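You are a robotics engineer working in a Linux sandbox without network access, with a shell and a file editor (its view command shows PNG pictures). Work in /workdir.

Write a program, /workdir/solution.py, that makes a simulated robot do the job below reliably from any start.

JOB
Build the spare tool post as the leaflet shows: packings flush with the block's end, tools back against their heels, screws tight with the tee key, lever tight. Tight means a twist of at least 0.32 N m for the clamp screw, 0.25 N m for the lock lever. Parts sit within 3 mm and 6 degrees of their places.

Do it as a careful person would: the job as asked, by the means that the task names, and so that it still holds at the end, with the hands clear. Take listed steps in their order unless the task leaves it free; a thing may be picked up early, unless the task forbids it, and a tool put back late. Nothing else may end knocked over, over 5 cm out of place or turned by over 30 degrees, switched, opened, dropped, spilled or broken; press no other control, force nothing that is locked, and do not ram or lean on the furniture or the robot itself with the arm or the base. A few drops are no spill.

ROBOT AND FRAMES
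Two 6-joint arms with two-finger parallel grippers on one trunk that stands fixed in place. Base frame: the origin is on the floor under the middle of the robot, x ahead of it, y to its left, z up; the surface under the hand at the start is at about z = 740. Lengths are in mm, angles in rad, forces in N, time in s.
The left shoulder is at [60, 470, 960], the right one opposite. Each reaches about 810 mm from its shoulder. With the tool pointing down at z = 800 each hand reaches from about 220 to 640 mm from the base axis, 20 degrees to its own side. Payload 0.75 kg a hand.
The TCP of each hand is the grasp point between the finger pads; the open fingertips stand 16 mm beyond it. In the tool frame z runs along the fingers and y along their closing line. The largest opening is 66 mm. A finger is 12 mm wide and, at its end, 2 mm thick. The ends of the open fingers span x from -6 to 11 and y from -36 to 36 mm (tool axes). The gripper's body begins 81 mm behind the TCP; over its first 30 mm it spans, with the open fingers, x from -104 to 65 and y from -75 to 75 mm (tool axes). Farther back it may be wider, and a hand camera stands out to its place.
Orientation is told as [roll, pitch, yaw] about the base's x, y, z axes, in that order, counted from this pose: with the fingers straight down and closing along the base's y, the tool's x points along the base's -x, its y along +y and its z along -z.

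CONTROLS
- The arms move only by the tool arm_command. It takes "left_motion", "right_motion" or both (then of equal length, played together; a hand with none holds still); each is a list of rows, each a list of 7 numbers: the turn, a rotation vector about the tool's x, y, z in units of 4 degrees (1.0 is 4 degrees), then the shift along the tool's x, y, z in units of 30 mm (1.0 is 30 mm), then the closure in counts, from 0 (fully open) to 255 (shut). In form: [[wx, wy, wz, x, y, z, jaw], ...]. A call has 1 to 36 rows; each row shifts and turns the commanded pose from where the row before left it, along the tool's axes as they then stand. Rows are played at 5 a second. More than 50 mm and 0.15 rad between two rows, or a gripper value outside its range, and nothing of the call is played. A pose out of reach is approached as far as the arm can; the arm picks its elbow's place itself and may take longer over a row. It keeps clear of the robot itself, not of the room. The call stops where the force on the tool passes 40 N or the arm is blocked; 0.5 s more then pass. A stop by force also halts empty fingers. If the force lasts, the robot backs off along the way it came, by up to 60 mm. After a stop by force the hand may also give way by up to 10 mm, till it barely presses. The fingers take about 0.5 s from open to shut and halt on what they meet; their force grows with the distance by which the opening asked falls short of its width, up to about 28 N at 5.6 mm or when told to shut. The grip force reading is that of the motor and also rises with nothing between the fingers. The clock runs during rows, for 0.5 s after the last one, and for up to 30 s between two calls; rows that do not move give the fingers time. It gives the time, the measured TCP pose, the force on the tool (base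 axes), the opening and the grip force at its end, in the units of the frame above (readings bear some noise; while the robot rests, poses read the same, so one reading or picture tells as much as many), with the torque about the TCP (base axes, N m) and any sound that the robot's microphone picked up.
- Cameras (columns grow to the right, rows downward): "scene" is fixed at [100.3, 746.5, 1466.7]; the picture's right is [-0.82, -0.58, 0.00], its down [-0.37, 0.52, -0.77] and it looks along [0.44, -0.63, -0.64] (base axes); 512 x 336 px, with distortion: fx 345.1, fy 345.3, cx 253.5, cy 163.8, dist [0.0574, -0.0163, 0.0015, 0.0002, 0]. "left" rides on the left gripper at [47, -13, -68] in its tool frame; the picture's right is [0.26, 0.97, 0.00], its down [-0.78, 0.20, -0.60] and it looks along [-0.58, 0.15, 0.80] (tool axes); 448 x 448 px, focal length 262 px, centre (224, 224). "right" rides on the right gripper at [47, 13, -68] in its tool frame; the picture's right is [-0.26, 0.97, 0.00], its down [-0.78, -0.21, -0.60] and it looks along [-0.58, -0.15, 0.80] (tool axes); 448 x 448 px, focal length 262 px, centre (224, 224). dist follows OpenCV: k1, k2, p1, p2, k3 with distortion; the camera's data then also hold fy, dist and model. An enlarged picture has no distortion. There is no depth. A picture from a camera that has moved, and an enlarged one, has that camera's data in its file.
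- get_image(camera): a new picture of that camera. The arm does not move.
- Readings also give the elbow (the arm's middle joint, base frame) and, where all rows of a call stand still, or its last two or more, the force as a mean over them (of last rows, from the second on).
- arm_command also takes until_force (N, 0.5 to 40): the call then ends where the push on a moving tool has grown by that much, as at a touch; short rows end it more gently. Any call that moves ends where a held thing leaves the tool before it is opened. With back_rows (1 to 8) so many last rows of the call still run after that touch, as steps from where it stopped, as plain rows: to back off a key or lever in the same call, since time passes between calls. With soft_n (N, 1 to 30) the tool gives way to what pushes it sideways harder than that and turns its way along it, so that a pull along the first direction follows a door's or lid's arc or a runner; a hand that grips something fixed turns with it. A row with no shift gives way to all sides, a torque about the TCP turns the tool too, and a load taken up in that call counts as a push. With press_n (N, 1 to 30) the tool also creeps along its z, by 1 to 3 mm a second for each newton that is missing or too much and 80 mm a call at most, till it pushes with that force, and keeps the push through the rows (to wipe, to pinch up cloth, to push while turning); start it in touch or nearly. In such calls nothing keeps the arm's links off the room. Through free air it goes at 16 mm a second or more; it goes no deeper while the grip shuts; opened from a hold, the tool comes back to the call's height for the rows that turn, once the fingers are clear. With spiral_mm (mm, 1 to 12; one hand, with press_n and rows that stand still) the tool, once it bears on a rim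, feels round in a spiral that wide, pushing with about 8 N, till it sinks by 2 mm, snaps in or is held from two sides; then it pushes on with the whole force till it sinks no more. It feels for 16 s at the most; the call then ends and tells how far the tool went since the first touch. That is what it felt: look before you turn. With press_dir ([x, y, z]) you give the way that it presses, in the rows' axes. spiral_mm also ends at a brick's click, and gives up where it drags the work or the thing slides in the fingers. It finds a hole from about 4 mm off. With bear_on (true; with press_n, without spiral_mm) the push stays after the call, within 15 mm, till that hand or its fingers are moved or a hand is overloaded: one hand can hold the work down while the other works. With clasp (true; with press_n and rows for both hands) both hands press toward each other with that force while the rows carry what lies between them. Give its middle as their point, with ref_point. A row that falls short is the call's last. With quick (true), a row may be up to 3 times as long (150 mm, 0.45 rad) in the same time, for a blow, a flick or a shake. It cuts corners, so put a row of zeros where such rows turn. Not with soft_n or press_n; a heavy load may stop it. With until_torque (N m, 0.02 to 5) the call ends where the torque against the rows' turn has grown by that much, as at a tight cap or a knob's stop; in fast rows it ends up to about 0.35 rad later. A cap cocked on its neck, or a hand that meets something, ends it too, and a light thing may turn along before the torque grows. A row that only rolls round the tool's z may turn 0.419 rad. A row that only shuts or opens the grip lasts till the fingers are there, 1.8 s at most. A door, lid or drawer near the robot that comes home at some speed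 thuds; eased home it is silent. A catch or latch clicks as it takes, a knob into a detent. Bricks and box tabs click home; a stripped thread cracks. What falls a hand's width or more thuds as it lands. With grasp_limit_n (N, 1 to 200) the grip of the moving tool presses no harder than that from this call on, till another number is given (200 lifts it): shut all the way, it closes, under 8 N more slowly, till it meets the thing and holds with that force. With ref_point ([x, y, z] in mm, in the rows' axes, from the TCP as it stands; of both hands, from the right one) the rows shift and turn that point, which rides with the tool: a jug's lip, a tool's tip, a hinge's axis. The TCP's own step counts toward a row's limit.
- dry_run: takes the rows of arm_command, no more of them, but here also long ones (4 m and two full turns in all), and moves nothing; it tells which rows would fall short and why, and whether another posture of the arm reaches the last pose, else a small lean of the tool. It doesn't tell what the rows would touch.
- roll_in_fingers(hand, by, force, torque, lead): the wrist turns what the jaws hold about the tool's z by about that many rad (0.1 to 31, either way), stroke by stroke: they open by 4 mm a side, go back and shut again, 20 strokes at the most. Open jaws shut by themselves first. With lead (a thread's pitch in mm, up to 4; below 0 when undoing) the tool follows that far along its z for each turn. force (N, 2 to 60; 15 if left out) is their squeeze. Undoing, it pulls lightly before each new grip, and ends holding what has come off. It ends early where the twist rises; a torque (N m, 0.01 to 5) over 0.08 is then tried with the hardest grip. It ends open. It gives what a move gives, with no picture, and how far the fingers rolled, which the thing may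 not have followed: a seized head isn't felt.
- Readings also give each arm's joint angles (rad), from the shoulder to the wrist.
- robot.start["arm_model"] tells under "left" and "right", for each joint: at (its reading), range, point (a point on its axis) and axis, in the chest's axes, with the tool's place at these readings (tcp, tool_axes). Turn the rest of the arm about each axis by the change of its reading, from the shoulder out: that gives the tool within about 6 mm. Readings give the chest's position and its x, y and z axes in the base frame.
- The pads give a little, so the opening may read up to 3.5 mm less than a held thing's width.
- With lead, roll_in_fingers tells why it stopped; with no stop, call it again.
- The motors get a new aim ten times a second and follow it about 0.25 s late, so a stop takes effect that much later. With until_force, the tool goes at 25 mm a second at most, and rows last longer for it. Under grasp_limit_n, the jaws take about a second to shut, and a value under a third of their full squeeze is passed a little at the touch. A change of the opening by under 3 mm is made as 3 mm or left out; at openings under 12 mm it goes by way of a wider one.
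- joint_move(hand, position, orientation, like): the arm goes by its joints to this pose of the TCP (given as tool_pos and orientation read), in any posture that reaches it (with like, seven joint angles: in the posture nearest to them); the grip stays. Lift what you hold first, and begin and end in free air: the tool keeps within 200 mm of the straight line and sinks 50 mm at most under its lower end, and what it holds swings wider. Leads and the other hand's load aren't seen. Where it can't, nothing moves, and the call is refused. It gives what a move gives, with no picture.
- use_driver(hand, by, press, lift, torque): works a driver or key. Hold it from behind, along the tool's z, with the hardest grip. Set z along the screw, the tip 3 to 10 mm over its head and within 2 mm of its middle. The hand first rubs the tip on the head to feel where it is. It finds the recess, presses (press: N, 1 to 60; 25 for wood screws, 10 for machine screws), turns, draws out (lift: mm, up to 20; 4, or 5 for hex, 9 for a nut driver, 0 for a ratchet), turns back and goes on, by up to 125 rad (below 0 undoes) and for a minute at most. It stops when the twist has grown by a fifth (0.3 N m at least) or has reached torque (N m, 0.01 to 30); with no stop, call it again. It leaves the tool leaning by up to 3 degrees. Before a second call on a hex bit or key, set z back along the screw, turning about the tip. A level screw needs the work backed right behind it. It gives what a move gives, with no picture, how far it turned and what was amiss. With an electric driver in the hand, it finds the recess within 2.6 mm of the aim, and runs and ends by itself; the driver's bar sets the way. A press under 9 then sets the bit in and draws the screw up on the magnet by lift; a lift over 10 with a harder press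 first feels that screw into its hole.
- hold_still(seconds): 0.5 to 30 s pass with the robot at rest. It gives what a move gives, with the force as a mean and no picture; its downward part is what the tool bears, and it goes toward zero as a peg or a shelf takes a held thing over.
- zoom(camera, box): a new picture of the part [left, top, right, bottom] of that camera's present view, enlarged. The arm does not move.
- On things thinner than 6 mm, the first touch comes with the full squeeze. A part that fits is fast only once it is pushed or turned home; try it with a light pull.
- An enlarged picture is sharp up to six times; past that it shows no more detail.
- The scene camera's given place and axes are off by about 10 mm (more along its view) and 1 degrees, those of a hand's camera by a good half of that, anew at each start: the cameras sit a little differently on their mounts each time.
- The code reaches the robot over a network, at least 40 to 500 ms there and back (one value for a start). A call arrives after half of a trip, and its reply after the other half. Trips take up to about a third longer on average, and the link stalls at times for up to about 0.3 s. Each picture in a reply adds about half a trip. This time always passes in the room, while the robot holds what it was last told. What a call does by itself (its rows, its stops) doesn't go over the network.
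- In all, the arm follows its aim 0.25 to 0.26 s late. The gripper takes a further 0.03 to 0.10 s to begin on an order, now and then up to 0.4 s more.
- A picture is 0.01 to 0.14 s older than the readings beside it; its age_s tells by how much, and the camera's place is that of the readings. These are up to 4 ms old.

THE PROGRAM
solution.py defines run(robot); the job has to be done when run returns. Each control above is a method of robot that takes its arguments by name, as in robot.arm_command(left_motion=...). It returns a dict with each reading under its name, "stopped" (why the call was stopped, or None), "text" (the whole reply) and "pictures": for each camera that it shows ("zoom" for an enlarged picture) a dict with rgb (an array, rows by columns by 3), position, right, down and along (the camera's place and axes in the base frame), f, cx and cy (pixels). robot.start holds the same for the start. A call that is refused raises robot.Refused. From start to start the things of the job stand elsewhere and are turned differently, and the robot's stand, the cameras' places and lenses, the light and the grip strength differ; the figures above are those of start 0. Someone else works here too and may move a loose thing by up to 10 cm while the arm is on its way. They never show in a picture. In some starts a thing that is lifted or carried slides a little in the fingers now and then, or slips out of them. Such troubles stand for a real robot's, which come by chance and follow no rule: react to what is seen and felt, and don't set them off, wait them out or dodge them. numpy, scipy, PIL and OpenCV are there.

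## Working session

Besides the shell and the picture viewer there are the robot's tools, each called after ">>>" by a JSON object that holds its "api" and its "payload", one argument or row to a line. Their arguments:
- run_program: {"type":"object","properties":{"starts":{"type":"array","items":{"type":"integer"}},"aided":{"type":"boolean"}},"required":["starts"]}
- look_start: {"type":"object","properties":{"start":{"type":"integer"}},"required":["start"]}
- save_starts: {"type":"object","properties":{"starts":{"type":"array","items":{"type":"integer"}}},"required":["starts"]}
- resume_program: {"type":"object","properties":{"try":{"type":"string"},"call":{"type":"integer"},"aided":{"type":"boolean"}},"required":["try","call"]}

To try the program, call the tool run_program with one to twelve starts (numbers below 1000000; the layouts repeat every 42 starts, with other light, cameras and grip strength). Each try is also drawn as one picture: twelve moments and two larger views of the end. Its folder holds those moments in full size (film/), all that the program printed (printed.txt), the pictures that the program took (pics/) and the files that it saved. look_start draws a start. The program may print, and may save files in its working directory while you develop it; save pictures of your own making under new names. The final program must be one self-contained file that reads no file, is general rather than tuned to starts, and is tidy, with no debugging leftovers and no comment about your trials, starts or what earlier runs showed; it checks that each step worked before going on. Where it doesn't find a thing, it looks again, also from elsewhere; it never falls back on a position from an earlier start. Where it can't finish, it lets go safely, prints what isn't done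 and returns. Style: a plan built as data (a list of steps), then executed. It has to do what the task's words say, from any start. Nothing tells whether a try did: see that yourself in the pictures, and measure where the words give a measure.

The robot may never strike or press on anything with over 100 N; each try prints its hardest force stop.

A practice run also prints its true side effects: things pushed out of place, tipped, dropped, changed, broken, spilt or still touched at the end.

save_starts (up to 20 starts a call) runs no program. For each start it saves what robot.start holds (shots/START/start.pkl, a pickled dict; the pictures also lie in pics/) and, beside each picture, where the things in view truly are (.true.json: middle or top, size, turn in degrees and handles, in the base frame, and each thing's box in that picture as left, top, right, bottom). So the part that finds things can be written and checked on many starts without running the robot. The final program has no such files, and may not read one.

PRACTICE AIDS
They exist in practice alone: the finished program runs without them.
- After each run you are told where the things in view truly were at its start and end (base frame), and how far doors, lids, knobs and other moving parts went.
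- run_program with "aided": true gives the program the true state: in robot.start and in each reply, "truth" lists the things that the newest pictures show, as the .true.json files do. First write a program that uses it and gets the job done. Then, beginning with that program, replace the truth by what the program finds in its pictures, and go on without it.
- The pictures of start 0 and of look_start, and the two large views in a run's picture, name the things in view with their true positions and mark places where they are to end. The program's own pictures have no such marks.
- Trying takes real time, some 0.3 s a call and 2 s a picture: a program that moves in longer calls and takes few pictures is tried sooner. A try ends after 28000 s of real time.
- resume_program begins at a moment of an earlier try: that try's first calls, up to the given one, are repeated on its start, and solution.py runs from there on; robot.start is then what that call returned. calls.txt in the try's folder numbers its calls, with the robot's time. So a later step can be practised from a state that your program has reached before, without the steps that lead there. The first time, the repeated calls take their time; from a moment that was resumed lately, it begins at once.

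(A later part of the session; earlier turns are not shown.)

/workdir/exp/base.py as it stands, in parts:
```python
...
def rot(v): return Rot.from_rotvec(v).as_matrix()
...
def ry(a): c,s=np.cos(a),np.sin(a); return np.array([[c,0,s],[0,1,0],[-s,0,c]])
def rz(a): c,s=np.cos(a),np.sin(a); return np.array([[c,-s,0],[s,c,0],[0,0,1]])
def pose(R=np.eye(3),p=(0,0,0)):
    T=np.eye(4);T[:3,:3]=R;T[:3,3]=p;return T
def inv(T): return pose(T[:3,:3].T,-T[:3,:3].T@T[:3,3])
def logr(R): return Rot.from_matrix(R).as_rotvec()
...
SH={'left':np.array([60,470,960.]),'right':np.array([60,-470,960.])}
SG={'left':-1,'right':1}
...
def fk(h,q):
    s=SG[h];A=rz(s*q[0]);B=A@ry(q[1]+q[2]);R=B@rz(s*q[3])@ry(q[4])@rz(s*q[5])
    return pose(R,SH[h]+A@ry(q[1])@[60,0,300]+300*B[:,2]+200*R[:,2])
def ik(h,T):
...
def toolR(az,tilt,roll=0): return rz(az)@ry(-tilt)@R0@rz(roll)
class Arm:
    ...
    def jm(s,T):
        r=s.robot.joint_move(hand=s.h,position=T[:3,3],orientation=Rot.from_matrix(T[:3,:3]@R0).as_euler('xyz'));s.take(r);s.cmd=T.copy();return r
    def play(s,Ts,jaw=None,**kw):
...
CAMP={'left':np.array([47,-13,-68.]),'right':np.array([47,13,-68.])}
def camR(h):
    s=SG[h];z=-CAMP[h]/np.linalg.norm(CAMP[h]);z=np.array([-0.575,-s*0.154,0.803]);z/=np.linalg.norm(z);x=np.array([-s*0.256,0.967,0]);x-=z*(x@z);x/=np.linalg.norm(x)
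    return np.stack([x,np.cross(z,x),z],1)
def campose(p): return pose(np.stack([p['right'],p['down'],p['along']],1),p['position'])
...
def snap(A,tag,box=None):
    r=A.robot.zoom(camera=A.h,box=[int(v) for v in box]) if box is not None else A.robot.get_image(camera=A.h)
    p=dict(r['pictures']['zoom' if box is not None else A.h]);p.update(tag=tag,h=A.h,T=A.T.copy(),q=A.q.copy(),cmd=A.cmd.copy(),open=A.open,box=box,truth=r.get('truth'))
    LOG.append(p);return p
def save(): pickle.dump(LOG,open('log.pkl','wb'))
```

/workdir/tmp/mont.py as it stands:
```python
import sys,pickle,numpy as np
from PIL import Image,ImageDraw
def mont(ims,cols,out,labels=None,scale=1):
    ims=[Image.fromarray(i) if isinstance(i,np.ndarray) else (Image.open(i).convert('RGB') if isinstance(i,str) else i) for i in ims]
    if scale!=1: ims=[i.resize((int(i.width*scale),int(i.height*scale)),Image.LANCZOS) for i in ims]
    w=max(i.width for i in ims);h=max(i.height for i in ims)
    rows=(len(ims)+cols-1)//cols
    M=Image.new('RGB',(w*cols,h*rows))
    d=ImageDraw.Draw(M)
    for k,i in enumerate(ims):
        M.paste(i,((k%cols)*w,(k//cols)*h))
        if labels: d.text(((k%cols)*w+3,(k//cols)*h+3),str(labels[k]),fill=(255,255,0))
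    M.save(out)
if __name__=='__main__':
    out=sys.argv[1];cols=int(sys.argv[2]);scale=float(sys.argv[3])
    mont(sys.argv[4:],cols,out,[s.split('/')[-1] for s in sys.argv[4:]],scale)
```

```bash
cd /workdir; cat > exp/vis.py <<'EOF'
import cv2
def unit(v): return v/np.linalg.norm(v,axis=-1,keepdims=True)
def apply(T,X): return np.asarray(X,float)@T[:3,:3].T+T[:3,3]
def frame_z(z):
    z=unit(np.asarray(z,float));x=unit(np.cross([0,1,0] if abs(z[1])<.9 else [1,0,0],z));return np.stack([x,np.cross(z,x),z],1)
class Shape:
    """Boxes (lo, hi), cylinders (p0, p1, r), drawn circles (centre, r[, normal]) and drawn lines."""
    def __init__(s,boxes=(),cyls=(),circles=(),lines=(),plain=(),tubes=()):
        s.boxes=[(np.array(a,float),np.array(b,float)) for a,b in list(boxes)+list(plain)]
        s.cyls=[(pose(frame_z(np.subtract(b,a)),a),np.linalg.norm(np.subtract(b,a)),r) for a,b,r in list(cyls)+list(tubes)]
        s.circles=[(pose(frame_z(c[2] if len(c)>2 else (0,0,1)),c[0]),c[1]) for c in circles]
        for T,h,r in s.cyls[:len(cyls)]: s.circles+=[(T,r),(T@pose(p=(0,0,h)),r)]
        s.lines=[np.array(l,float) for l in lines]
        for lo,hi in s.boxes[:len(boxes)]:
            for k in range(3):
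                for a in (lo,hi):
                    for b in (lo,hi):
                        p=np.zeros((2,3));p[:,k]=lo[k],hi[k];p[:,(k+1)%3]=a[(k+1)%3];p[:,(k+2)%3]=b[(k+2)%3];s.lines.append(p)
    def hides(s,eye,X,eps=.25):
        D=eye-X;out=np.zeros(len(X),bool);Di=1/np.where(abs(D)<1e-9,1e-9,D)
        for lo,hi in s.boxes:
            a=(lo+eps-X)*Di;b=(hi-eps-X)*Di
            out|=np.maximum(np.minimum(a,b).max(1),0)<np.minimum(np.maximum(a,b).min(1),1)
        for T,h,r in s.cyls:
            P=(X-T[:3,3])@T[:3,:3];V=D@T[:3,:3];vz=np.where(abs(V[:,2])<1e-9,1e-9,V[:,2])
            a=(V[:,:2]**2).sum(1)+1e-12;b=(P[:,:2]*V[:,:2]).sum(1);c=b*b-a*((P[:,:2]**2).sum(1)-(r-eps)**2);w=np.sqrt(np.maximum(c,0))
            z0=(eps-P[:,2])/vz;z1=(h-eps-P[:,2])/vz
            out|=(c>0)&(np.maximum(np.maximum((-b-w)/a,np.minimum(z0,z1)),0)<np.minimum(np.minimum((-b+w)/a,np.maximum(z0,z1)),1))
        return out
    def edges(s,eye,step,counts=None):
        X=[];V=[];lines=list(s.lines);cn=[]
        for T,h,r in s.cyls:
            e=(eye-T[:3,3])@T[:3,:3];a=np.arctan2(e[1],e[0]);b=np.arccos(min(1,r/max(np.hypot(e[0],e[1]),1e-6)))
            lines+=[apply(T,[[r*np.cos(t),r*np.sin(t),z] for z in (0,h)]) for t in (a-b,a+b)]
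        for a,b in lines:
            n=max(1,int(np.linalg.norm(b-a)/step)) if counts is None else counts[len(cn)];cn.append(n)
            X.append(a+np.outer((np.arange(n)+.5)/n,b-a));V.append(np.tile(unit(b-a),(n,1)))
        for T,r in s.circles:
            n=max(8,int(2*np.pi*r/step)) if counts is None else counts[len(cn)];cn.append(n);t=np.arange(n)*2*np.pi/n
            c=np.stack([np.cos(t),np.sin(t),0*t],1);X.append(apply(T,r*c));V.append(np.cross([0,0,1],c)@T[:3,:3].T)
        s.counts=cn
        return np.concatenate(X),np.concatenate(V)
class View:
    def __init__(s,p,C):
        s.p=p;s.rgb=p['rgb'];s.f=p['f'];s.c=np.array([p['cx'],p['cy']])-.5;s.C=C;s.size=np.array(s.rgb.shape[1::-1])
        im=cv2.GaussianBlur(np.log(s.rgb.astype(np.float32)+14),(0,0),1.0)
        s.gx=cv2.Sobel(im,cv2.CV_32F,1,0,scale=1/8);s.gy=cv2.Sobel(im,cv2.CV_32F,0,1,scale=1/8)
    def pix(s,X):
        P=(np.asarray(X,float)-s.C[:3,3])@s.C[:3,:3];return s.c+s.f*P[...,:2]/P[...,2:]
    def outline(s,X,V):
        u=s.pix(X);t=s.pix(X+.01*V)-u;l=np.linalg.norm(t,axis=1,keepdims=True)+1e-12
        return u,t[:,::-1]*[1,-1]/l
    def inside(s,u,m=2): return ((u>m)&(u<s.size-1-m)).all(-1)
    def profile(s,u,n,reach):
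        k=np.arange(-reach,reach+1,dtype=np.float32);t=n[:,::-1]*[1,-1];gn=0;gt=0
        for o in (-1.5,0,1.5):
            m=((u+o*t)[:,None]+k[:,None]*n[:,None]).astype(np.float32)
            gx,gy=(cv2.remap(g,m,None,cv2.INTER_LINEAR) for g in (s.gx,s.gy))
            gn=gn+gx*n[:,None,:1]+gy*n[:,None,1:];gt=gt+gx*t[:,None,:1]+gy*t[:,None,1:]
        gn=np.linalg.norm(gn,axis=2)/3;gt=np.linalg.norm(gt,axis=2)/3
        a,b,c=gn[:,:-2],gn[:,1:-1],gn[:,2:]
        at=k[1:-1]+np.clip((a-c)/np.minimum(2*(a-2*b+c),-1e-9),-.5,.5)
        g=np.maximum(b-1.5*gt[:,1:-1],0)**2
        return at,np.where((b>=a)&(b>c),g/(g+.025**2),0)
def visible(view,shape,T,others=(),px=7):
    eye=view.C[:3,3];e=apply(inv(T),eye);X,V=shape.edges(e,max(.8,px*np.linalg.norm(e)/view.f))
    ok=~shape.hides(e,X);W=apply(T,X);ok&=((W-eye)@view.C[:3,2]>15)&view.inside(view.pix(W))
    for sh,To in others:
        Ti=inv(To);ok&=~sh.hides(apply(Ti,eye),apply(Ti,W))
    return X[ok],V[ok],ok
def match(at,w,d,sig):
    g=w*np.exp(-.5*((at-d[:,None])/sig)**2);t=g.sum(1)
    return (g*at).sum(1)/(t+1e-9),t/(t+.25)
def refine(view,shape,T,prior,others=(),sigs=(8,5,3,2,1.3,1)):
    """prior: 6x6 information on [turn, shift] about the shape's origin, world axes."""
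    T0=T;x=np.zeros(6);H=np.zeros((6,6));score=0
    for sig in sigs:
        X,V,_=visible(view,shape,T,others)
        if len(X)<8: return T0,0*H,0,0
        W=apply(T,X);u,n=view.outline(W,V@T[:3,:3].T);at,w=view.profile(u,n,int(3*sig+2))
        P=(W-view.C[:3,3])@view.C[:3,:3]
        g=view.f/P[:,2:]*np.c_[n,-(n*P[:,:2]).sum(1)/P[:,2]]@view.C[:3,:3].T
        J=np.c_[np.cross(W-T[:3,3],g),g];dx=np.zeros(6)
        for _ in range(4):
            m,k=match(at,w,J@dx,sig);k=k/(sig*sig*4);H=J.T@(J*k[:,None])
            dx=np.linalg.solve(H+prior,J.T@(k*m)-prior@x)
        T=pose(rot(dx[:3])@T[:3,:3],T[:3,3]+dx[3:]);x=np.r_[logr(T[:3,:3]@T0[:3,:3].T),T[:3,3]-T0[:3,3]]
        score=(w*np.exp(-.5*((at-(J@dx)[:,None])/1.5)**2)).max(1).mean()
    return T,H,score,len(X)
def slide_to(view,shape,T,reach,others=()):
    X,V,_=visible(view,shape,T,others,px=10)
    if len(X)<8: return T
    u,n=view.outline(apply(T,X),V@T[:3,:3].T);S=0;maps={}
    for (a,b),k in zip(np.round(u/2).astype(int),np.round(np.arctan2(n[:,1],n[:,0])*8/np.pi).astype(int)%8):
        if k not in maps:
            c,s_=np.cos(k*np.pi/8),np.sin(k*np.pi/8)
            g=np.maximum(np.linalg.norm(view.gx*c+view.gy*s_,axis=2)-1.5*np.linalg.norm(view.gy*c-view.gx*s_,axis=2),0)**2
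            g=cv2.GaussianBlur(cv2.dilate((g/(g+.025**2)).astype(np.float32),np.ones((5,5))),(0,0),2)[::2,::2]
            maps[k]=np.pad(g,reach//2+1)
        S=S+maps[k][b+1:b+2+2*(reach//2),a+1:a+2+2*(reach//2)]
    d=(np.array(np.unravel_index(S.argmax(),S.shape))[::-1]-reach//2)*2
    z=(apply(T,X).mean(0)-view.C[:3,3])@view.C[:3,2]
    return pose(T[:3,:3],T[:3,3]+view.C[:3,:2]@d*z/view.f)
def info(rot_sig,pos_sig): return np.diag(1/np.r_[np.radians(rot_sig)*np.ones(3),pos_sig*np.ones(3)]**2)
def draw(view,items,scale=2,gamma=.7):
    im=cv2.resize((255*(view.rgb/255)**gamma).astype(np.uint8),None,fx=scale,fy=scale,interpolation=cv2.INTER_CUBIC)
    for k,(sh,T) in enumerate(items):
        X,V,_=visible(view,sh,T,[o for j,o in enumerate(items) if j!=k],px=4)
        for u in view.pix(apply(T,X)): cv2.circle(im,tuple(np.round(((u+.5)*scale-.5)*8).astype(int)),7,[(0,255,255),(255,255,0),(255,0,255),(0,255,0)][k%4],-1,cv2.LINE_AA,3)
    return im
def fit_shape(make,d,free,views,Ts,others=None,iters=4,sig=1.3,show=True):
    from scipy.optimize import least_squares
    d=dict(d);Ts=list(Ts)
    for it in range(iters):
        sh=make(d);A=[];B=[];n_=len(free);H=np.eye(n_)*.05;g=np.zeros(n_);sc=[]
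        for i,v in enumerate(views):
            o=others[i] if others else ()
            Ts[i],_,s_,_=refine(v,sh,Ts[i],info(3,10),o,sigs=(3,2,1.3,1));T=Ts[i];sc.append(s_)
            X,V,ok=visible(v,sh,T,o);cn=sh.counts;W=apply(T,X);u,n=v.outline(W,V@T[:3,:3].T);at,w=v.profile(u,n,10)
            m,k=match(at,w,np.zeros(len(u)),sig*(2 if it<iters//2 else 1));e=apply(inv(T),v.C[:3,3])
            Js=np.stack([((v.pix(apply(T,make({**d,f:d[f]+.01}).edges(e,1,cn)[0][ok]))-u)*n).sum(1)/.01 for f in free],1)
            Jp=np.stack([((v.pix(apply(pose(rot(x[:3])@T[:3,:3],T[:3,3]+x[3:]),X))-u)*n).sum(1)/1e-4 for x in np.eye(6)*1e-4],1)
            Hp=Jp.T@(Jp*k[:,None])+info(3,10)*4;Hx=Js.T@(Jp*k[:,None])
            H+=Js.T@(Js*k[:,None])-Hx@np.linalg.solve(Hp,Hx.T);g+=Js.T@(k*m)-Hx@np.linalg.solve(Hp,Jp.T@(k*m))
        for f,x in zip(free,np.linalg.solve(H,g)): d[f]+=x
    if show: print({k:round(float(v),2) for k,v in d.items()},'\nsd',np.sqrt(np.diag(np.linalg.inv(H))).round(2),'\nscores',np.round(sc,2))
    return d,Ts
EOF
cat > tmp/h.py <<'EOF'
import sys;sys.path.insert(0,'/workdir/tmp')
exec(open('/workdir/exp/base.py').read());exec(open('/workdir/exp/vis.py').read())
from mont import mont
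EOF
cat > tmp/f_slide.py <<'EOF'
exec(open('tmp/h.py').read())
L=[p for p in pickle.load(open('runs/010_start0/log.pkl','rb')) if p['tag']=='slide']
def make(d):
    g=type('G',(),d)
    return Shape(boxes=[((-g.Tw,g.Tm,g.Bz),(g.Tw,g.Tp,0)),((-g.Pw,g.Pm,g.Pb),(g.Pw,g.Pp,g.Pz)),((-g.Lw,g.Lm,g.Pz),(g.Lw,g.Lp,g.Bz))],
      tubes=[((0,0,0),(0,0,g.stud-1),g.sr),((g.px,g.py,0),(g.px,g.py,g.pz-1),g.pr)],circles=[((0,0,g.stud),g.tr),((g.px,g.py,g.pz),g.ptr),((0,0,0),g.sr),((g.px,g.py,0),g.pr)],
      cyls=[((0,g.w0,g.wz),(0,g.w1,g.wz),g.wr),((0,g.w1,g.wz),(0,g.w2,g.wz),g.wr2)]+[((x*g.bw,y,g.Pz),(x*g.bw,y,g.bz),g.br) for x in (-1,1) for y in (g.bp,g.bm)])
d=dict(Tw=35,Tp=40,Tm=-108,Bz=-24,Pw=62,Pm=-130,Pp=62,Pb=-54,Pz=-46,Lw=29,Lm=-116,Lp=48,stud=96,sr=5,tr=4,px=-19,py=0,pz=15.5,pr=3.5,ptr=2.3,bw=50,bp=50,bm=-118,bz=-40,br=7,w0=-116,w1=-128,w2=-138,wz=-14,wr=16,wr2=28)
V=[View(p,campose(p)) for p in L];sh=make(d);Ts=[]
for v in V:
    T=slide_to(v,sh,pose(p=(560,30,794)),70);T,H,s,n=refine(v,sh,T,info(4,20),sigs=(10,8,5,3,2,1.3,1));Ts.append(T)
d,Ts=fit_shape(make,d,[k for k in d if k not in('Tm',)],V,Ts,iters=6)
pickle.dump((d,Ts),open('tmp/slide.pkl','wb'))
mont([draw(V[i],[(make(d),Ts[i])],1.6) for i in (7,4,19,26)],2,'tmp/m.png')
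EOF
time python3 tmp/f_slide.py
```

```text
{'Tw': 36.02, 'Tp': 41.97, 'Tm': -108.0, 'Bz': -25.08, 'Pw': 62.29, 'Pm': -130.46, 'Pp': 62.25, 'Pb': -53.28, 'Pz': -46.15, 'Lw': 29.07, 'Lm': -116.31, 'Lp': 47.39, 'stud': 96.91, 'sr': 4.76, 'tr': 3.99, 'px': -19.04, 'py': 0.34, 'pz': 14.69, 'pr': 2.99, 'ptr': 2.98, 'bw': 50.33, 'bp': 50.4, 'bm': -118.79, 'bz': -40.59, 'br': 6.25, 'w0': -118.69, 'w1': -130.69, 'w2': -139.85, 'wz': -12.89, 'wr': 16.89, 'wr2': 24.41} 
sd [0.03 0.07 0.06 0.04 0.05 0.09 0.07 0.05 0.04 0.06 0.08 0.09 0.02 0.07 0.06 0.07 0.1  0.05 0.06 0.04 0.09 0.06 0.07 0.02 0.06 0.05 0.05 0.07 0.05 0.05] 
scores [0.82 0.83 0.83 0.81 0.77 0.85 0.82 0.84 0.82 0.83 0.82 0.83 0.85 0.82 0.83 0.84 0.8  0.78 0.79 0.8  0.78 0.81 0.8  0.82 0.76 0.79 0.79 0.8  0.82 0.82 0.82 0.8 ]
real	0m25.480s
user	0m24.584s
sys	0m0.923s
```

View /workdir/tmp/m.png

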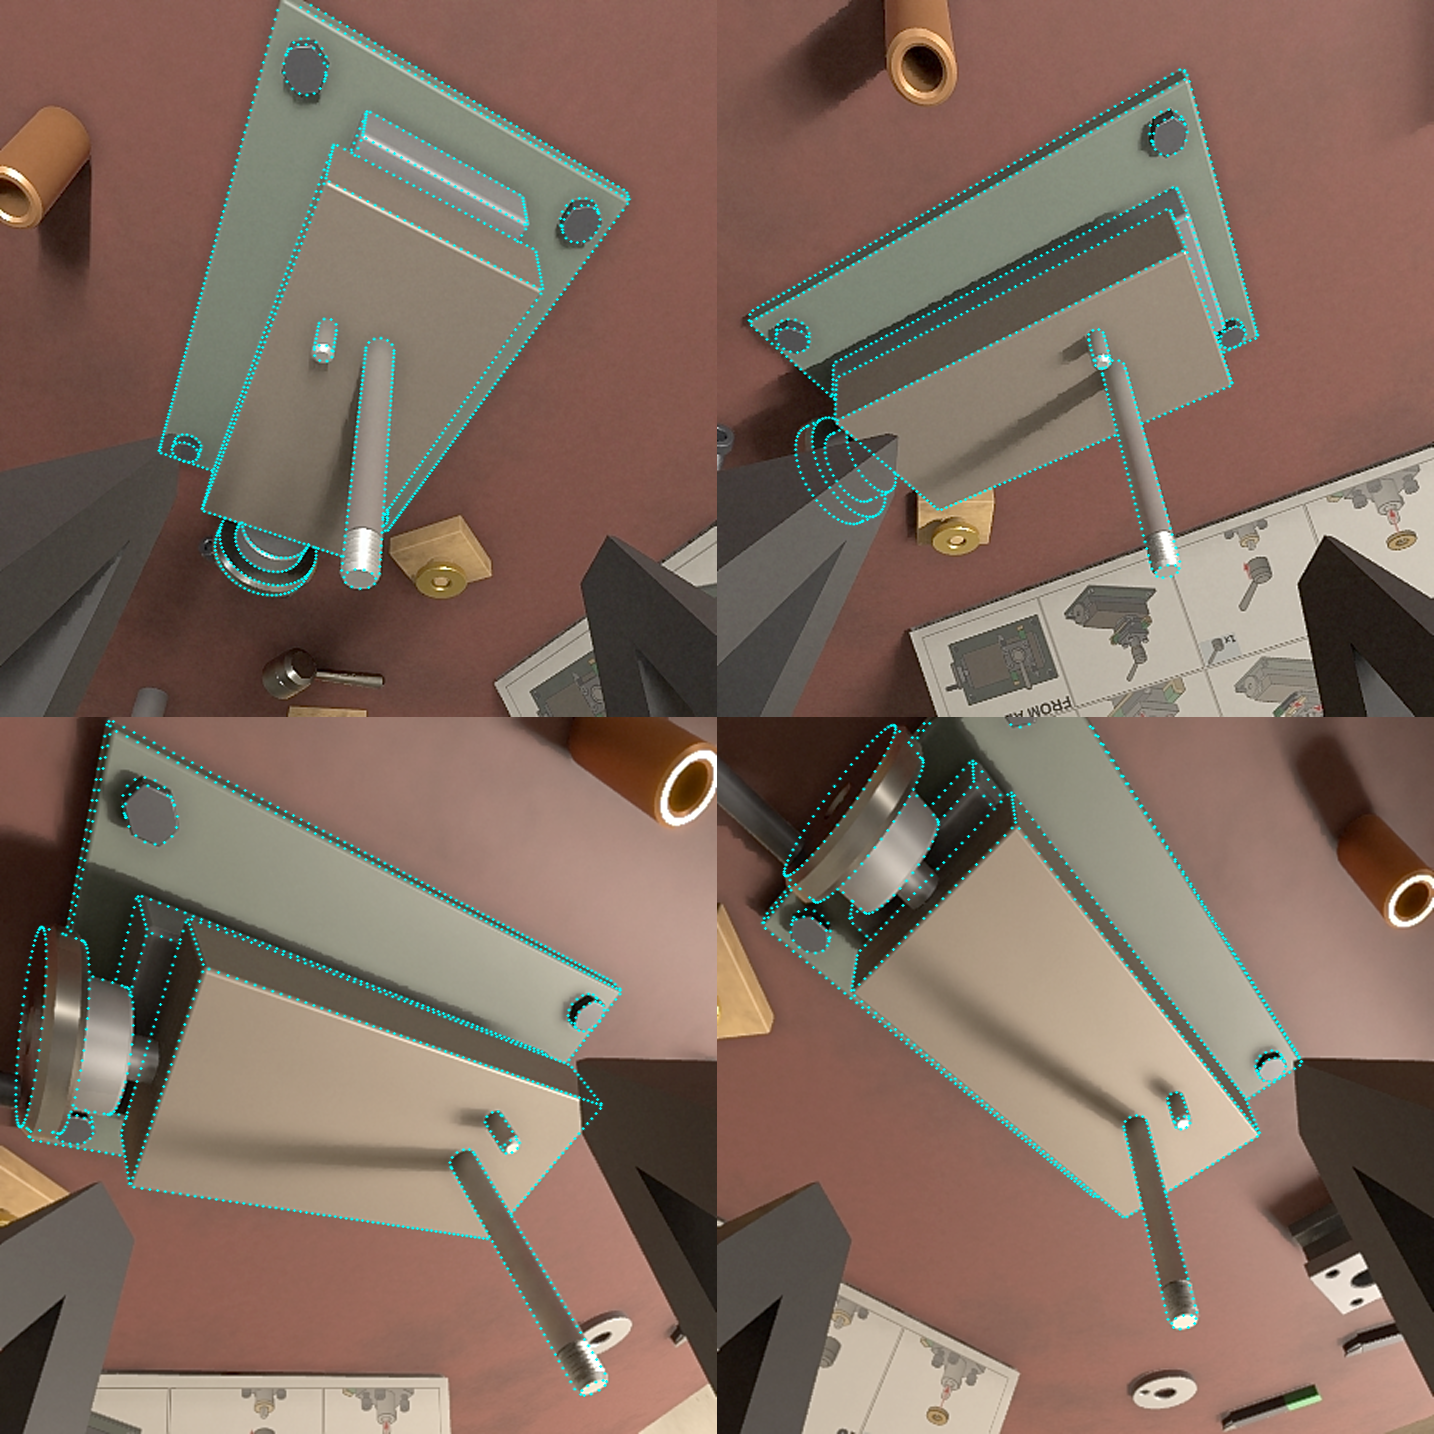

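```bash
cd /workdir; cat > tmp/f_arm.py <<'EOF'
exec(open('tmp/h.py').read())
from scipy.optimize import least_squares
L=[p for p in pickle.load(open('runs/010_start0/log.pkl','rb')) if p['tag']=='slide']
d,Ts=pickle.load(open('tmp/slide.pkl','rb'))
for h in ('left','right'):
    Ms=[inv(p['T'])@campose(p) for p in L if p['h']==h]
    print(h,np.mean(Ms,0).round(4),np.std(Ms,0).max(0),np.degrees(logr(camR(h).T@np.mean(Ms,0)[:3,:3])))
    print('fk-vs-read',np.array([ (inv(fk(h,p['q']))@p['T'])[:3,3] for p in L if p['h']==h]).std(0))
CM={h:pose(camR(h),CAMP[h]) for h in SH}
Q=[ik(p['h'],campose(p)@inv(CM[p['h']])) for p in L]
print(np.std([q-p['q'] for q,p in zip(Q,L)],0)*1000)
REL=[inv(campose(p))@T for p,T in zip(L,Ts)]
def grav(h,q):
    a=q[1];b=q[1]+q[2];T=fk(h,q);z=T[:3,2];rad=np.array([np.cos(SG[h]*q[0]),np.sin(SG[h]*q[0]),0])
    r1=306*np.sin(a+.197);r2=300*np.sin(b);r3=z@rad*100
    A=rz(SG[h]*q[0])@ry(b);ax3=SG[h]*A[:,2];ax4=(A@rz(SG[h]*q[3]))[:,1];tq=np.cross(z,[0,0,-1])
    return np.array([0,(2.2*r1+1.5*r2+r3)/1000,(1.5*r2+r3)/500,tq@ax3,tq@ax4,0])
def run(mode):
    def unpack(x,h):
        y=x[3:].reshape(2,-1)[int(h=='right')];return y[:6],y[6:12],y[12:18],y[18:24]
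    def res(x,show=False):
        S=pose(rz(x[2]),(x[0],x[1],794));r=[]
        for p,q,rel in zip(L,Q,REL):
            h=p['h'];o,m,k,b=unpack(x,h);g=grav(h,q)
            M=CM[h]@pose(rot(m[:3]),m[3:]);Tt=S@inv(rel)@inv(M)
            qq=q+o+(k*g if mode>0 else 0)+(b*np.tanh(g*20) if mode>1 else 0)
            E=fk(h,qq);e=np.r_[logr(Tt[:3,:3]@E[:3,:3].T)*300,apply(Tt,[0,0,0])-E[:3,3]]
            r+=list(e)
            if show: 
                J=np.stack([np.r_[logr(fk(h,qq+dq)[:3,:3]@E[:3,:3].T)*300,fk(h,qq+dq)[:3,3]-E[:3,3]]/1e-5 for dq in np.eye(6)*1e-5],1)
                print(h[0],q.round(2),(e/[5.2,5.2,5.2,1,1,1]).round(1),(np.linalg.solve(J,e)*1000).round(0),((ik(h,p['cmd'])-q)*1000).round(0))
        for h in SH:
            o,m,k,b=unpack(x,h);r+=list(o/.05)+list(m[:3]/.01)+list(m[3:]/4)+list(k/.03)+list(b/.02)
        return np.array(r)
    s=least_squares(res,np.r_[560,30,0,np.zeros(48)],x_scale='jac')
    print('mode',mode,s.x[:3],s.fun[:192].reshape(32,6).std(0)/[5.2,5.2,5.2,1,1,1])
    for h in SH: o,m,k,b=unpack(s.x,h);print(h,np.degrees(o),np.degrees(m[:3]),m[3:],np.degrees(k),np.degrees(b))
    if mode==2: res(s.x,True)
for m in (0,1,2): run(m)
EOF
time python3 tmp/f_arm.py
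```

```text
left [[  0.26  -0.78  -0.58  46.68]
 [  0.97   0.21   0.15 -12.69]
 [  0.    -0.6    0.8  -68.21]
 [  0.     0.     0.     1.  ]] [0.   0.   0.   0.57] [-0.13 -0.14  0.  ]
fk-vs-read [0.33 0.4  0.35]
right [[ -0.26  -0.78  -0.58  47.01]
 [  0.97  -0.21  -0.15  12.68]
 [  0.    -0.6    0.8  -67.42]
 [  0.     0.     0.     1.  ]] [0.   0.   0.   0.35] [-0.1   0.04 -0.01]
fk-vs-read [0.36 0.4  0.25]
[1.04 1.69 3.56 3.21 2.86 2.45]
mode 0 [555.56  31.82   0.01] [0.08 0.14 0.1  0.54 0.43 0.58]
left [ 0.25 -0.17  0.38 -1.67  1.44 -0.82] [0.1  0.32 0.35] [-3.36 -3.34 -9.44] [ 0. -0. -0. -0. -0. -0.] [-0. -0. -0.  0. -0. -0.]
right [ 1.17 -0.17  0.15 -2.98  0.58 -0.06] [ 0.16 -0.28 -0.37] [7.09 5.6  2.54] [0. 0. 0. 0. 0. 0.] [0. 0. 0. 0. 0. 0.]
mode 1 [555.14  32.     0.01] [0.08 0.13 0.1  0.52 0.46 0.54]
left [ 0.25 -0.46  1.   -1.66  1.37 -0.81] [0.08 0.32 0.35] [-3.5  -3.66 -9.34] [-0.    0.23 -0.57  0.12  0.34 -0.  ] [-0.  0.  0.  0. -0.  0.]
right [ 1.2  -0.33  0.2  -2.99  0.49 -0.03] [ 0.13 -0.27 -0.36] [7.16 5.48 2.64] [-0.    0.15 -0.04  0.13  0.44  0.  ] [0. 0. 0. 0. 0. 0.]
mode 2 [555.14  32.     0.01] [0.08 0.12 0.1  0.53 0.46 0.54]
left [ 0.25 -0.4   0.88 -1.66  1.19 -0.81] [0.07 0.32 0.35] [-3.51 -3.65 -9.33] [ 0.    0.22 -0.6   0.06  0.32 -0.  ] [-0.   -0.06  0.14  0.02  0.18 -0.  ]
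right [ 1.2  -0.28  0.19 -2.98  0.44 -0.03] [ 0.13 -0.28 -0.36] [7.16 5.46 2.64] [-0.    0.15 -0.05  0.05  0.44 -0.  ] [ 0.   -0.05  0.03  0.02  0.05  0.  ]
l [ 0.45  0.33  1.73  0.66  0.64 -1.62] [ 0.   0.1 -0.1  0.  -0.1  0.3] [-0.  0. -2. -3.  3.  2.] [  0. -45.   4.  -2.  -4.   4.]
l [ 0.96  0.47  1.17 -0.25  1.17  0.78] [ 0.1 -0.   0.  -0.1 -0.5  0.4] [ 1.  2. -5. -2.  5.  1.] [  2.  -4. -13.  -2.   6.   7.]
l [ 0.61  0.61  0.93  0.19  1.35 -0.42] [ 0.  -0.   0.1 -0.3  0.   0.5] [ 1. -2.  1. -2.  0.  3.] [-1. -8. -5.  1. -4. -4.]
l [ 0.71  0.61  0.89  0.02  1.42 -0.39] [-0.   0.  -0.1  0.1 -0.4  0.2] [ 0.  2. -4.  1.  3. -1.] [  5. -48. -16.  -9.   7.   9.]
l [ 0.95  0.61  1.07 -0.33  1.19  0.36] [-0.   0.1 -0.1  0.7 -0.   0.2] [-2.  2. -4.  3.  2. -5.] [  3. -25.  -4.  -7.   4.   8.]
l [ 0.42  0.73  0.88  0.45  1.29 -1.6 ] [ 0.1  0.1 -0.1  0.7 -0.8  0.4] [  1.   8. -17.  -2.  10.   5.] [ -2.  -6. -12.   6.   1.  -0.]
l [ 0.46  0.65  1.23  0.57  1.03 -0.87] [-0.  -0.   0.1 -0.1  0.2 -1. ] [-0. -0.  4.  1. -5. -2.] [  3. -52.   4.   2.  -7.   7.]
l [ 0.61  0.91  0.56  0.22  1.44 -0.76] [-0.1 -0.1  0.1 -0.3  0.4 -0.3] [ -0.  -9.  18.   1. -12.  -1.] [  3.  -8. -12.  -8.   5.   3.]
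l [ 1.07  0.24  1.76 -0.6   0.72  1.17] [-0.   0.1 -0.2  0.8  0.5 -0. ] [ -4.  -1.   1.   6.  -4. -10.] [ -1. -42.   2.  -3.  -8.   4.]
l [ 0.96  0.34  1.53 -0.33  0.79  1.05] [ 0.1  0.  -0.  -0.2 -0.4 -0.4] [ 1.  1. -1. -0.  1. -0.] [ -5.  -3. -14.   2.   4.  -4.]
l [ 0.29  0.68  0.85  0.57  1.54 -0.89] [-0.1 -0.1  0.1 -1.4  0.9  0.5] [ -1. -12.  20.   0. -10.  -4.] [ -1. -12.   2.   3.  -6.  -1.]
l [ 0.4   0.85  0.76  0.56  1.34 -1.62] [ 0.   0.2 -0.1  0.7 -0.4 -0.2] [  0.   9. -16.  -1.   9.   4.] [ -0. -14.   4.   3. -13.  -8.]
l [ 0.52  0.85  0.63  0.35  1.48 -0.67] [-0.1 -0.1  0.1 -0.6  0.6 -0.4] [ -0. -12.  24.   0. -15.  -3.] [  1. -13.   4.   2.  -7.  -2.]
l [ 1.01  0.34  1.68 -0.54  0.64  1.39] [ 0.1  0.2 -0.   0.2 -0.6 -0. ] [-0.  3. -6.  8.  5. -8.] [  2. -44.  -1.  -6.  -0.   4.]
l [ 0.64  0.12  1.86  0.19  0.6  -0.63] [ 0.  -0.1 -0.1 -0.1 -0.5  0.3] [ 1.  0. -1. -1. -0.  1.] [ -1. -39.   1.  -3.  -2.   5.]
l [ 0.54  0.45  1.23  0.3   1.15 -0.72] [-0.   0.   0.1 -0.1  0.1  0.7] [-0. -1. -1. -0.  2.  2.] [ -3.  -3. -15.   4.   4.  -4.]
r [0.74 0.4  1.19 0.11 1.2  0.2 ] [-0.1 -0.2 -0.1 -0.7  0.4  0.2] [ 3. -2.  3. -5. -3.  5.] [  2.  -1. -19.   2.   1.   1.]
r [ 1.04  0.39  1.38 -0.4   1.05  0.56] [-0.   0.1  0.1  0.8 -0.2  0.5] [-3.  1. -4.  4.  2. -8.] [  3. -35.  -6.  -5.   4.   7.]
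r [ 0.81  0.71  0.81 -0.08  1.36 -0.18] [ 0.1 -0.1  0.1  0.1 -0.3 -0.3] [-1. -4.  9.  1. -7. -1.] [ -0.  -4. -18.   3.   5.  -3.]
r [ 0.6   0.63  1.23  0.41  0.94 -0.28] [ 0.1 -0.2 -0.1 -0.5 -0.4 -1.4] [  0.  -3.  11.   1. -11.  -2.] [ -1. -51.  -2.   3.   1.  -4.]
r [ 1.05  0.24  1.71 -0.5   0.68  1.37] [-0.2  0.2 -0.1  0.4  0.7  0.7] [ -0.   3. -10.   9.  10.  -9.] [  1. -42.   0.  -5.  -6.   4.]
r [ 0.42  0.48  1.39  0.61  1.   -1.28] [-0.   0.2  0.1  0.4 -0.5  0.4] [-2.  2. -5.  0.  8.  1.] [ -3.  -5. -17.   1.   8.   3.]
r [ 0.81  0.48  1.1  -0.07  1.27 -0.21] [-0.1  0.   0.   0.2  0.4  0.3] [ 1.  3. -6. -1.  4. -0.] [  1. -18. -18.  -3.  10.   1.]
r [ 0.78  0.26  1.75 -0.07  0.57 -0.38] [-0.   0.2  0.1  0.9  0.2 -0. ] [ -3.   3.  -6.   9.   5. -10.] [ -5. -42.   3.   3.  -7.  -7.]
r [ 1.02  0.44  1.55 -0.61  0.75  0.71] [-0.   0.2  0.2  0.8 -0.2  0.3] [ -3.  -0.  -2.   8.  -1. -12.] [  2.  -2. -20.  -2.  11.   1.]
r [ 0.7   0.67  0.65  0.06  1.61 -0.55] [-0.1 -0.  -0.1 -0.6  0.8  1.1] [  3.   4. -12.  -3.   8.   4.] [ -2.   6. -37.   4.  19.  -4.]
r [ 0.61  0.74  0.83  0.27  1.32 -0.56] [ 0.1  0.  -0.1 -0.2 -0.1 -0.3] [-0. -2.  5.  1. -4.  1.] [ -2.   0. -15.   5.   7.   3.]
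r [ 0.54  0.28  1.56  0.42  0.95 -0.56] [-0.  -0.1 -0.1 -0.6  0.  -0.3] [ 1. -2.  4. -1. -4.  2.] [  0. -38. -12.  -1.   4.   8.]
r [ 0.71  0.03  1.96  0.31  0.53 -0.05] [-0.1  0.1 -0.2 -0.3  0.8  1. ] [  3.   0.  -5. -11.   6.  16.] [  3. -32. -10. -15.   5.  19.]
r [ 1.06  0.66  0.98 -0.44  1.27  0.71] [ 0.   0.1  0.1  0.1 -0.6  0.3] [-1. -3.  3.  2. -2. -3.] [  3.  -6. -13.  -7.   4.   2.]
r [0.79 0.49 1.21 0.02 1.09 0.25] [ 0.1 -0.1  0.  -0.5 -0.4 -0.6] [ 1. -4. 10. -1. -8.  0.] [ -0. -49.  -2.   0.  -1.   1.]
r [ 0.69  0.35  1.43  0.15  0.96 -0.31] [ 0.  -0.1 -0.  -0.1  0.1 -0.3] [ 1. -1.  3. -1. -3.  1.] [ -4. -42.  -7.   6.   5.  -7.]
real	0m5.422s
user	0m6.791s
sys	0m0.060s
```

```bash
cd /workdir; python3 - <<'EOF'
import sys,pickle;sys.path.insert(0,'tmp')
from mont import *
L=pickle.load(open('runs/010_start0/log.pkl','rb'))
ims=[]
for i in [0,2,10,13]:
    im=Image.fromarray(L[i]['rgb']).resize((784,784),Image.BICUBIC)
    im=im.point(lambda v:int(255*(v/255)**.55))
    ims.append(im)
mont(ims,2,'tmp/m.png',None,1)
EOF
```

```text
(no output)
```

View /workdir/tmp/m.png

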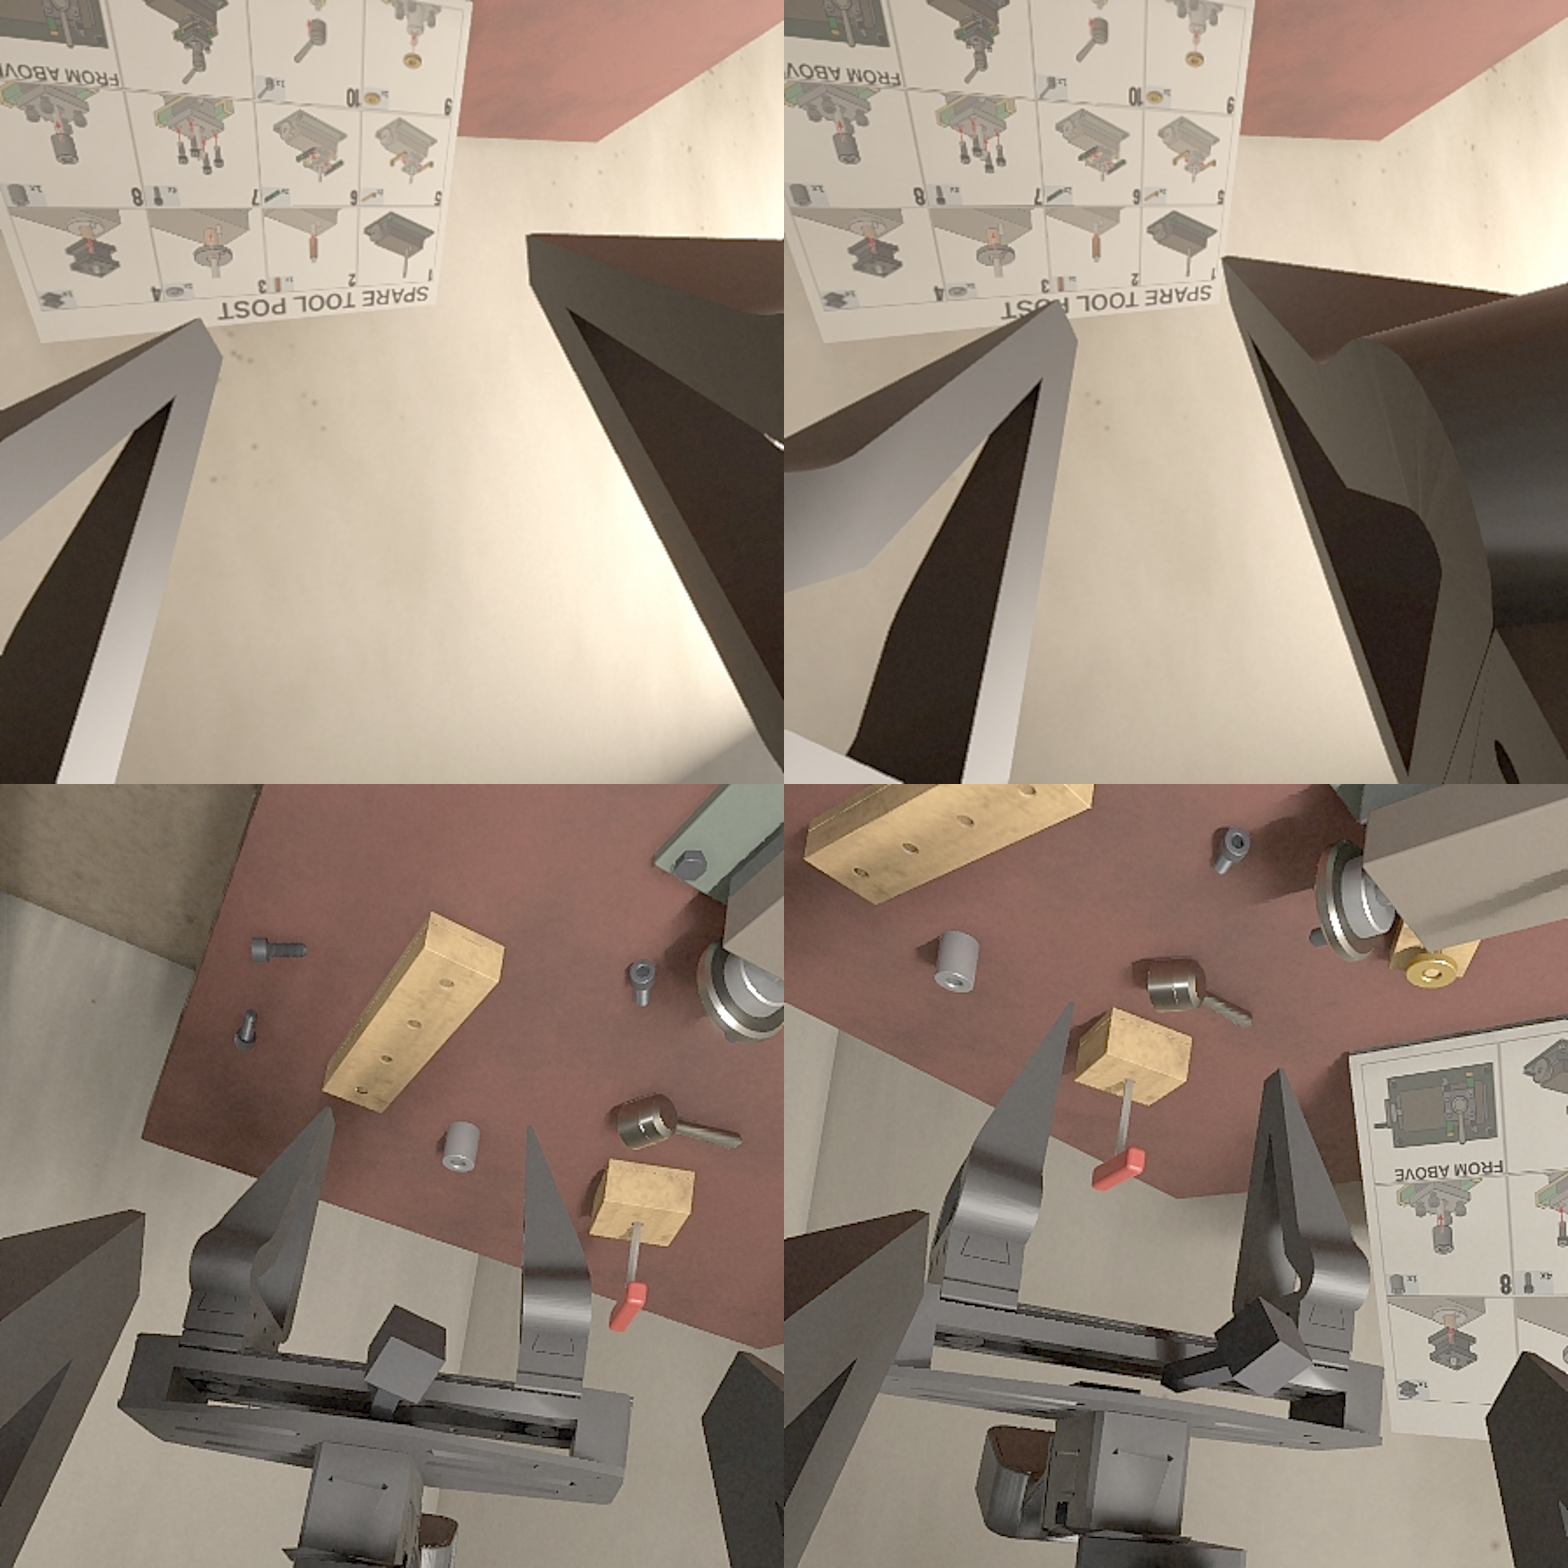

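```bash
cd /workdir; cat > tmp/f_fing.py <<'EOF'
exec(open('tmp/h.py').read())
M=pose(camR('right'),CAMP['right'])@pose(rot(np.radians([.13,-.28,-.36])),(7.16,5.46,2.64))
print(M[:3,3])
def ray(u,v): return M[:3,:3]@np.array([(u%784/1.75-224)/262.3,(v/1.75-224)/262.3,1])
def tri(a,b,s):
    A=np.zeros((3,3));B=np.zeros(3)
    for uv,o in ((a,65.9),(b,33.1)):
        d=unit(ray(*uv));P=np.eye(3)-np.outer(d,d);A+=P;B+=P@(M[:3,3]-[0,s*o/2,0])
    return np.linalg.solve(A,B)
for n,a,b,s in [('A',(202,319),(1063,303),-1),('B',(222,356),(1078,341),-1),('apex',(173,397),(1041,378),-1),('A',(527,236),(1224,258),1),('B',(531,285),(1234,300),1),('apex',(567,307),(1251,333),1)]: print(n,s,tri(a,b,s))
def pl(uv,y): d=ray(*uv);return M[:3,3]+d*(y-M[1,3])/d[1]
for n,uv,y in [('A',(202,319),-33),('B',(222,356),-33),('apex',(173,397),-33),('+x',(0,442),-33),('-x',(116,783),-33),('+x',(860,448),-16.5),('-x',(1008,783),-16.5),('in-x',(57,783),-33),('in+x',(0,540),-33),('in+x',(868,568),-16.5),('-x',(783,768),33)]: print(n,pl(uv,y))
EOF
python3 tmp/f_fing.py
```

```text
[ 39.4   18.39 -69.12]
A -1 [ 7.72  3.07 12.8 ]
B -1 [-1.65  2.21 13.98]
apex -1 [ 1.59  0.1  -3.68]
A 1 [ 6.87  1.94 16.7 ]
B 1 [-3.47  2.19 18.46]
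apex 1 [ 0.25  3.77 -1.26]
A [  5.96 -33.    18.22]
B [ -3.36 -33.    17.89]
apex [  1.46 -33.    -3.51]
+x [ 16.95 -33.   -31.71]
-x [-21.76 -33.   -52.54]
+x [ 19.17 -16.5  -39.26]
-x [-19.03 -16.5  -54.01]
in-x [-12.78 -33.   -54.59]
in+x [  9.7  -33.   -39.44]
in+x [ 11.76 -16.5  -46.58]
-x [ -2.18  33.   -59.62]
```

```bash
cd /workdir; cat > exp/e4.py <<'EOF'
def run(robot):
    L=Arm(robot,'left');R=Arm(robot,'right')
    for A in (L,R):
        A.jm(pose(toolR(SG[A.h]*.2,0.9),(450,-300*SG[A.h],1100)))
        for j in (0,70,128,160):
            A.play([A.cmd]*4,jaw=j)
            snap(A,'own')
    save()
EOF
cat exp/base.py exp/e4.py > solution.py
```

```text
(no output)
```

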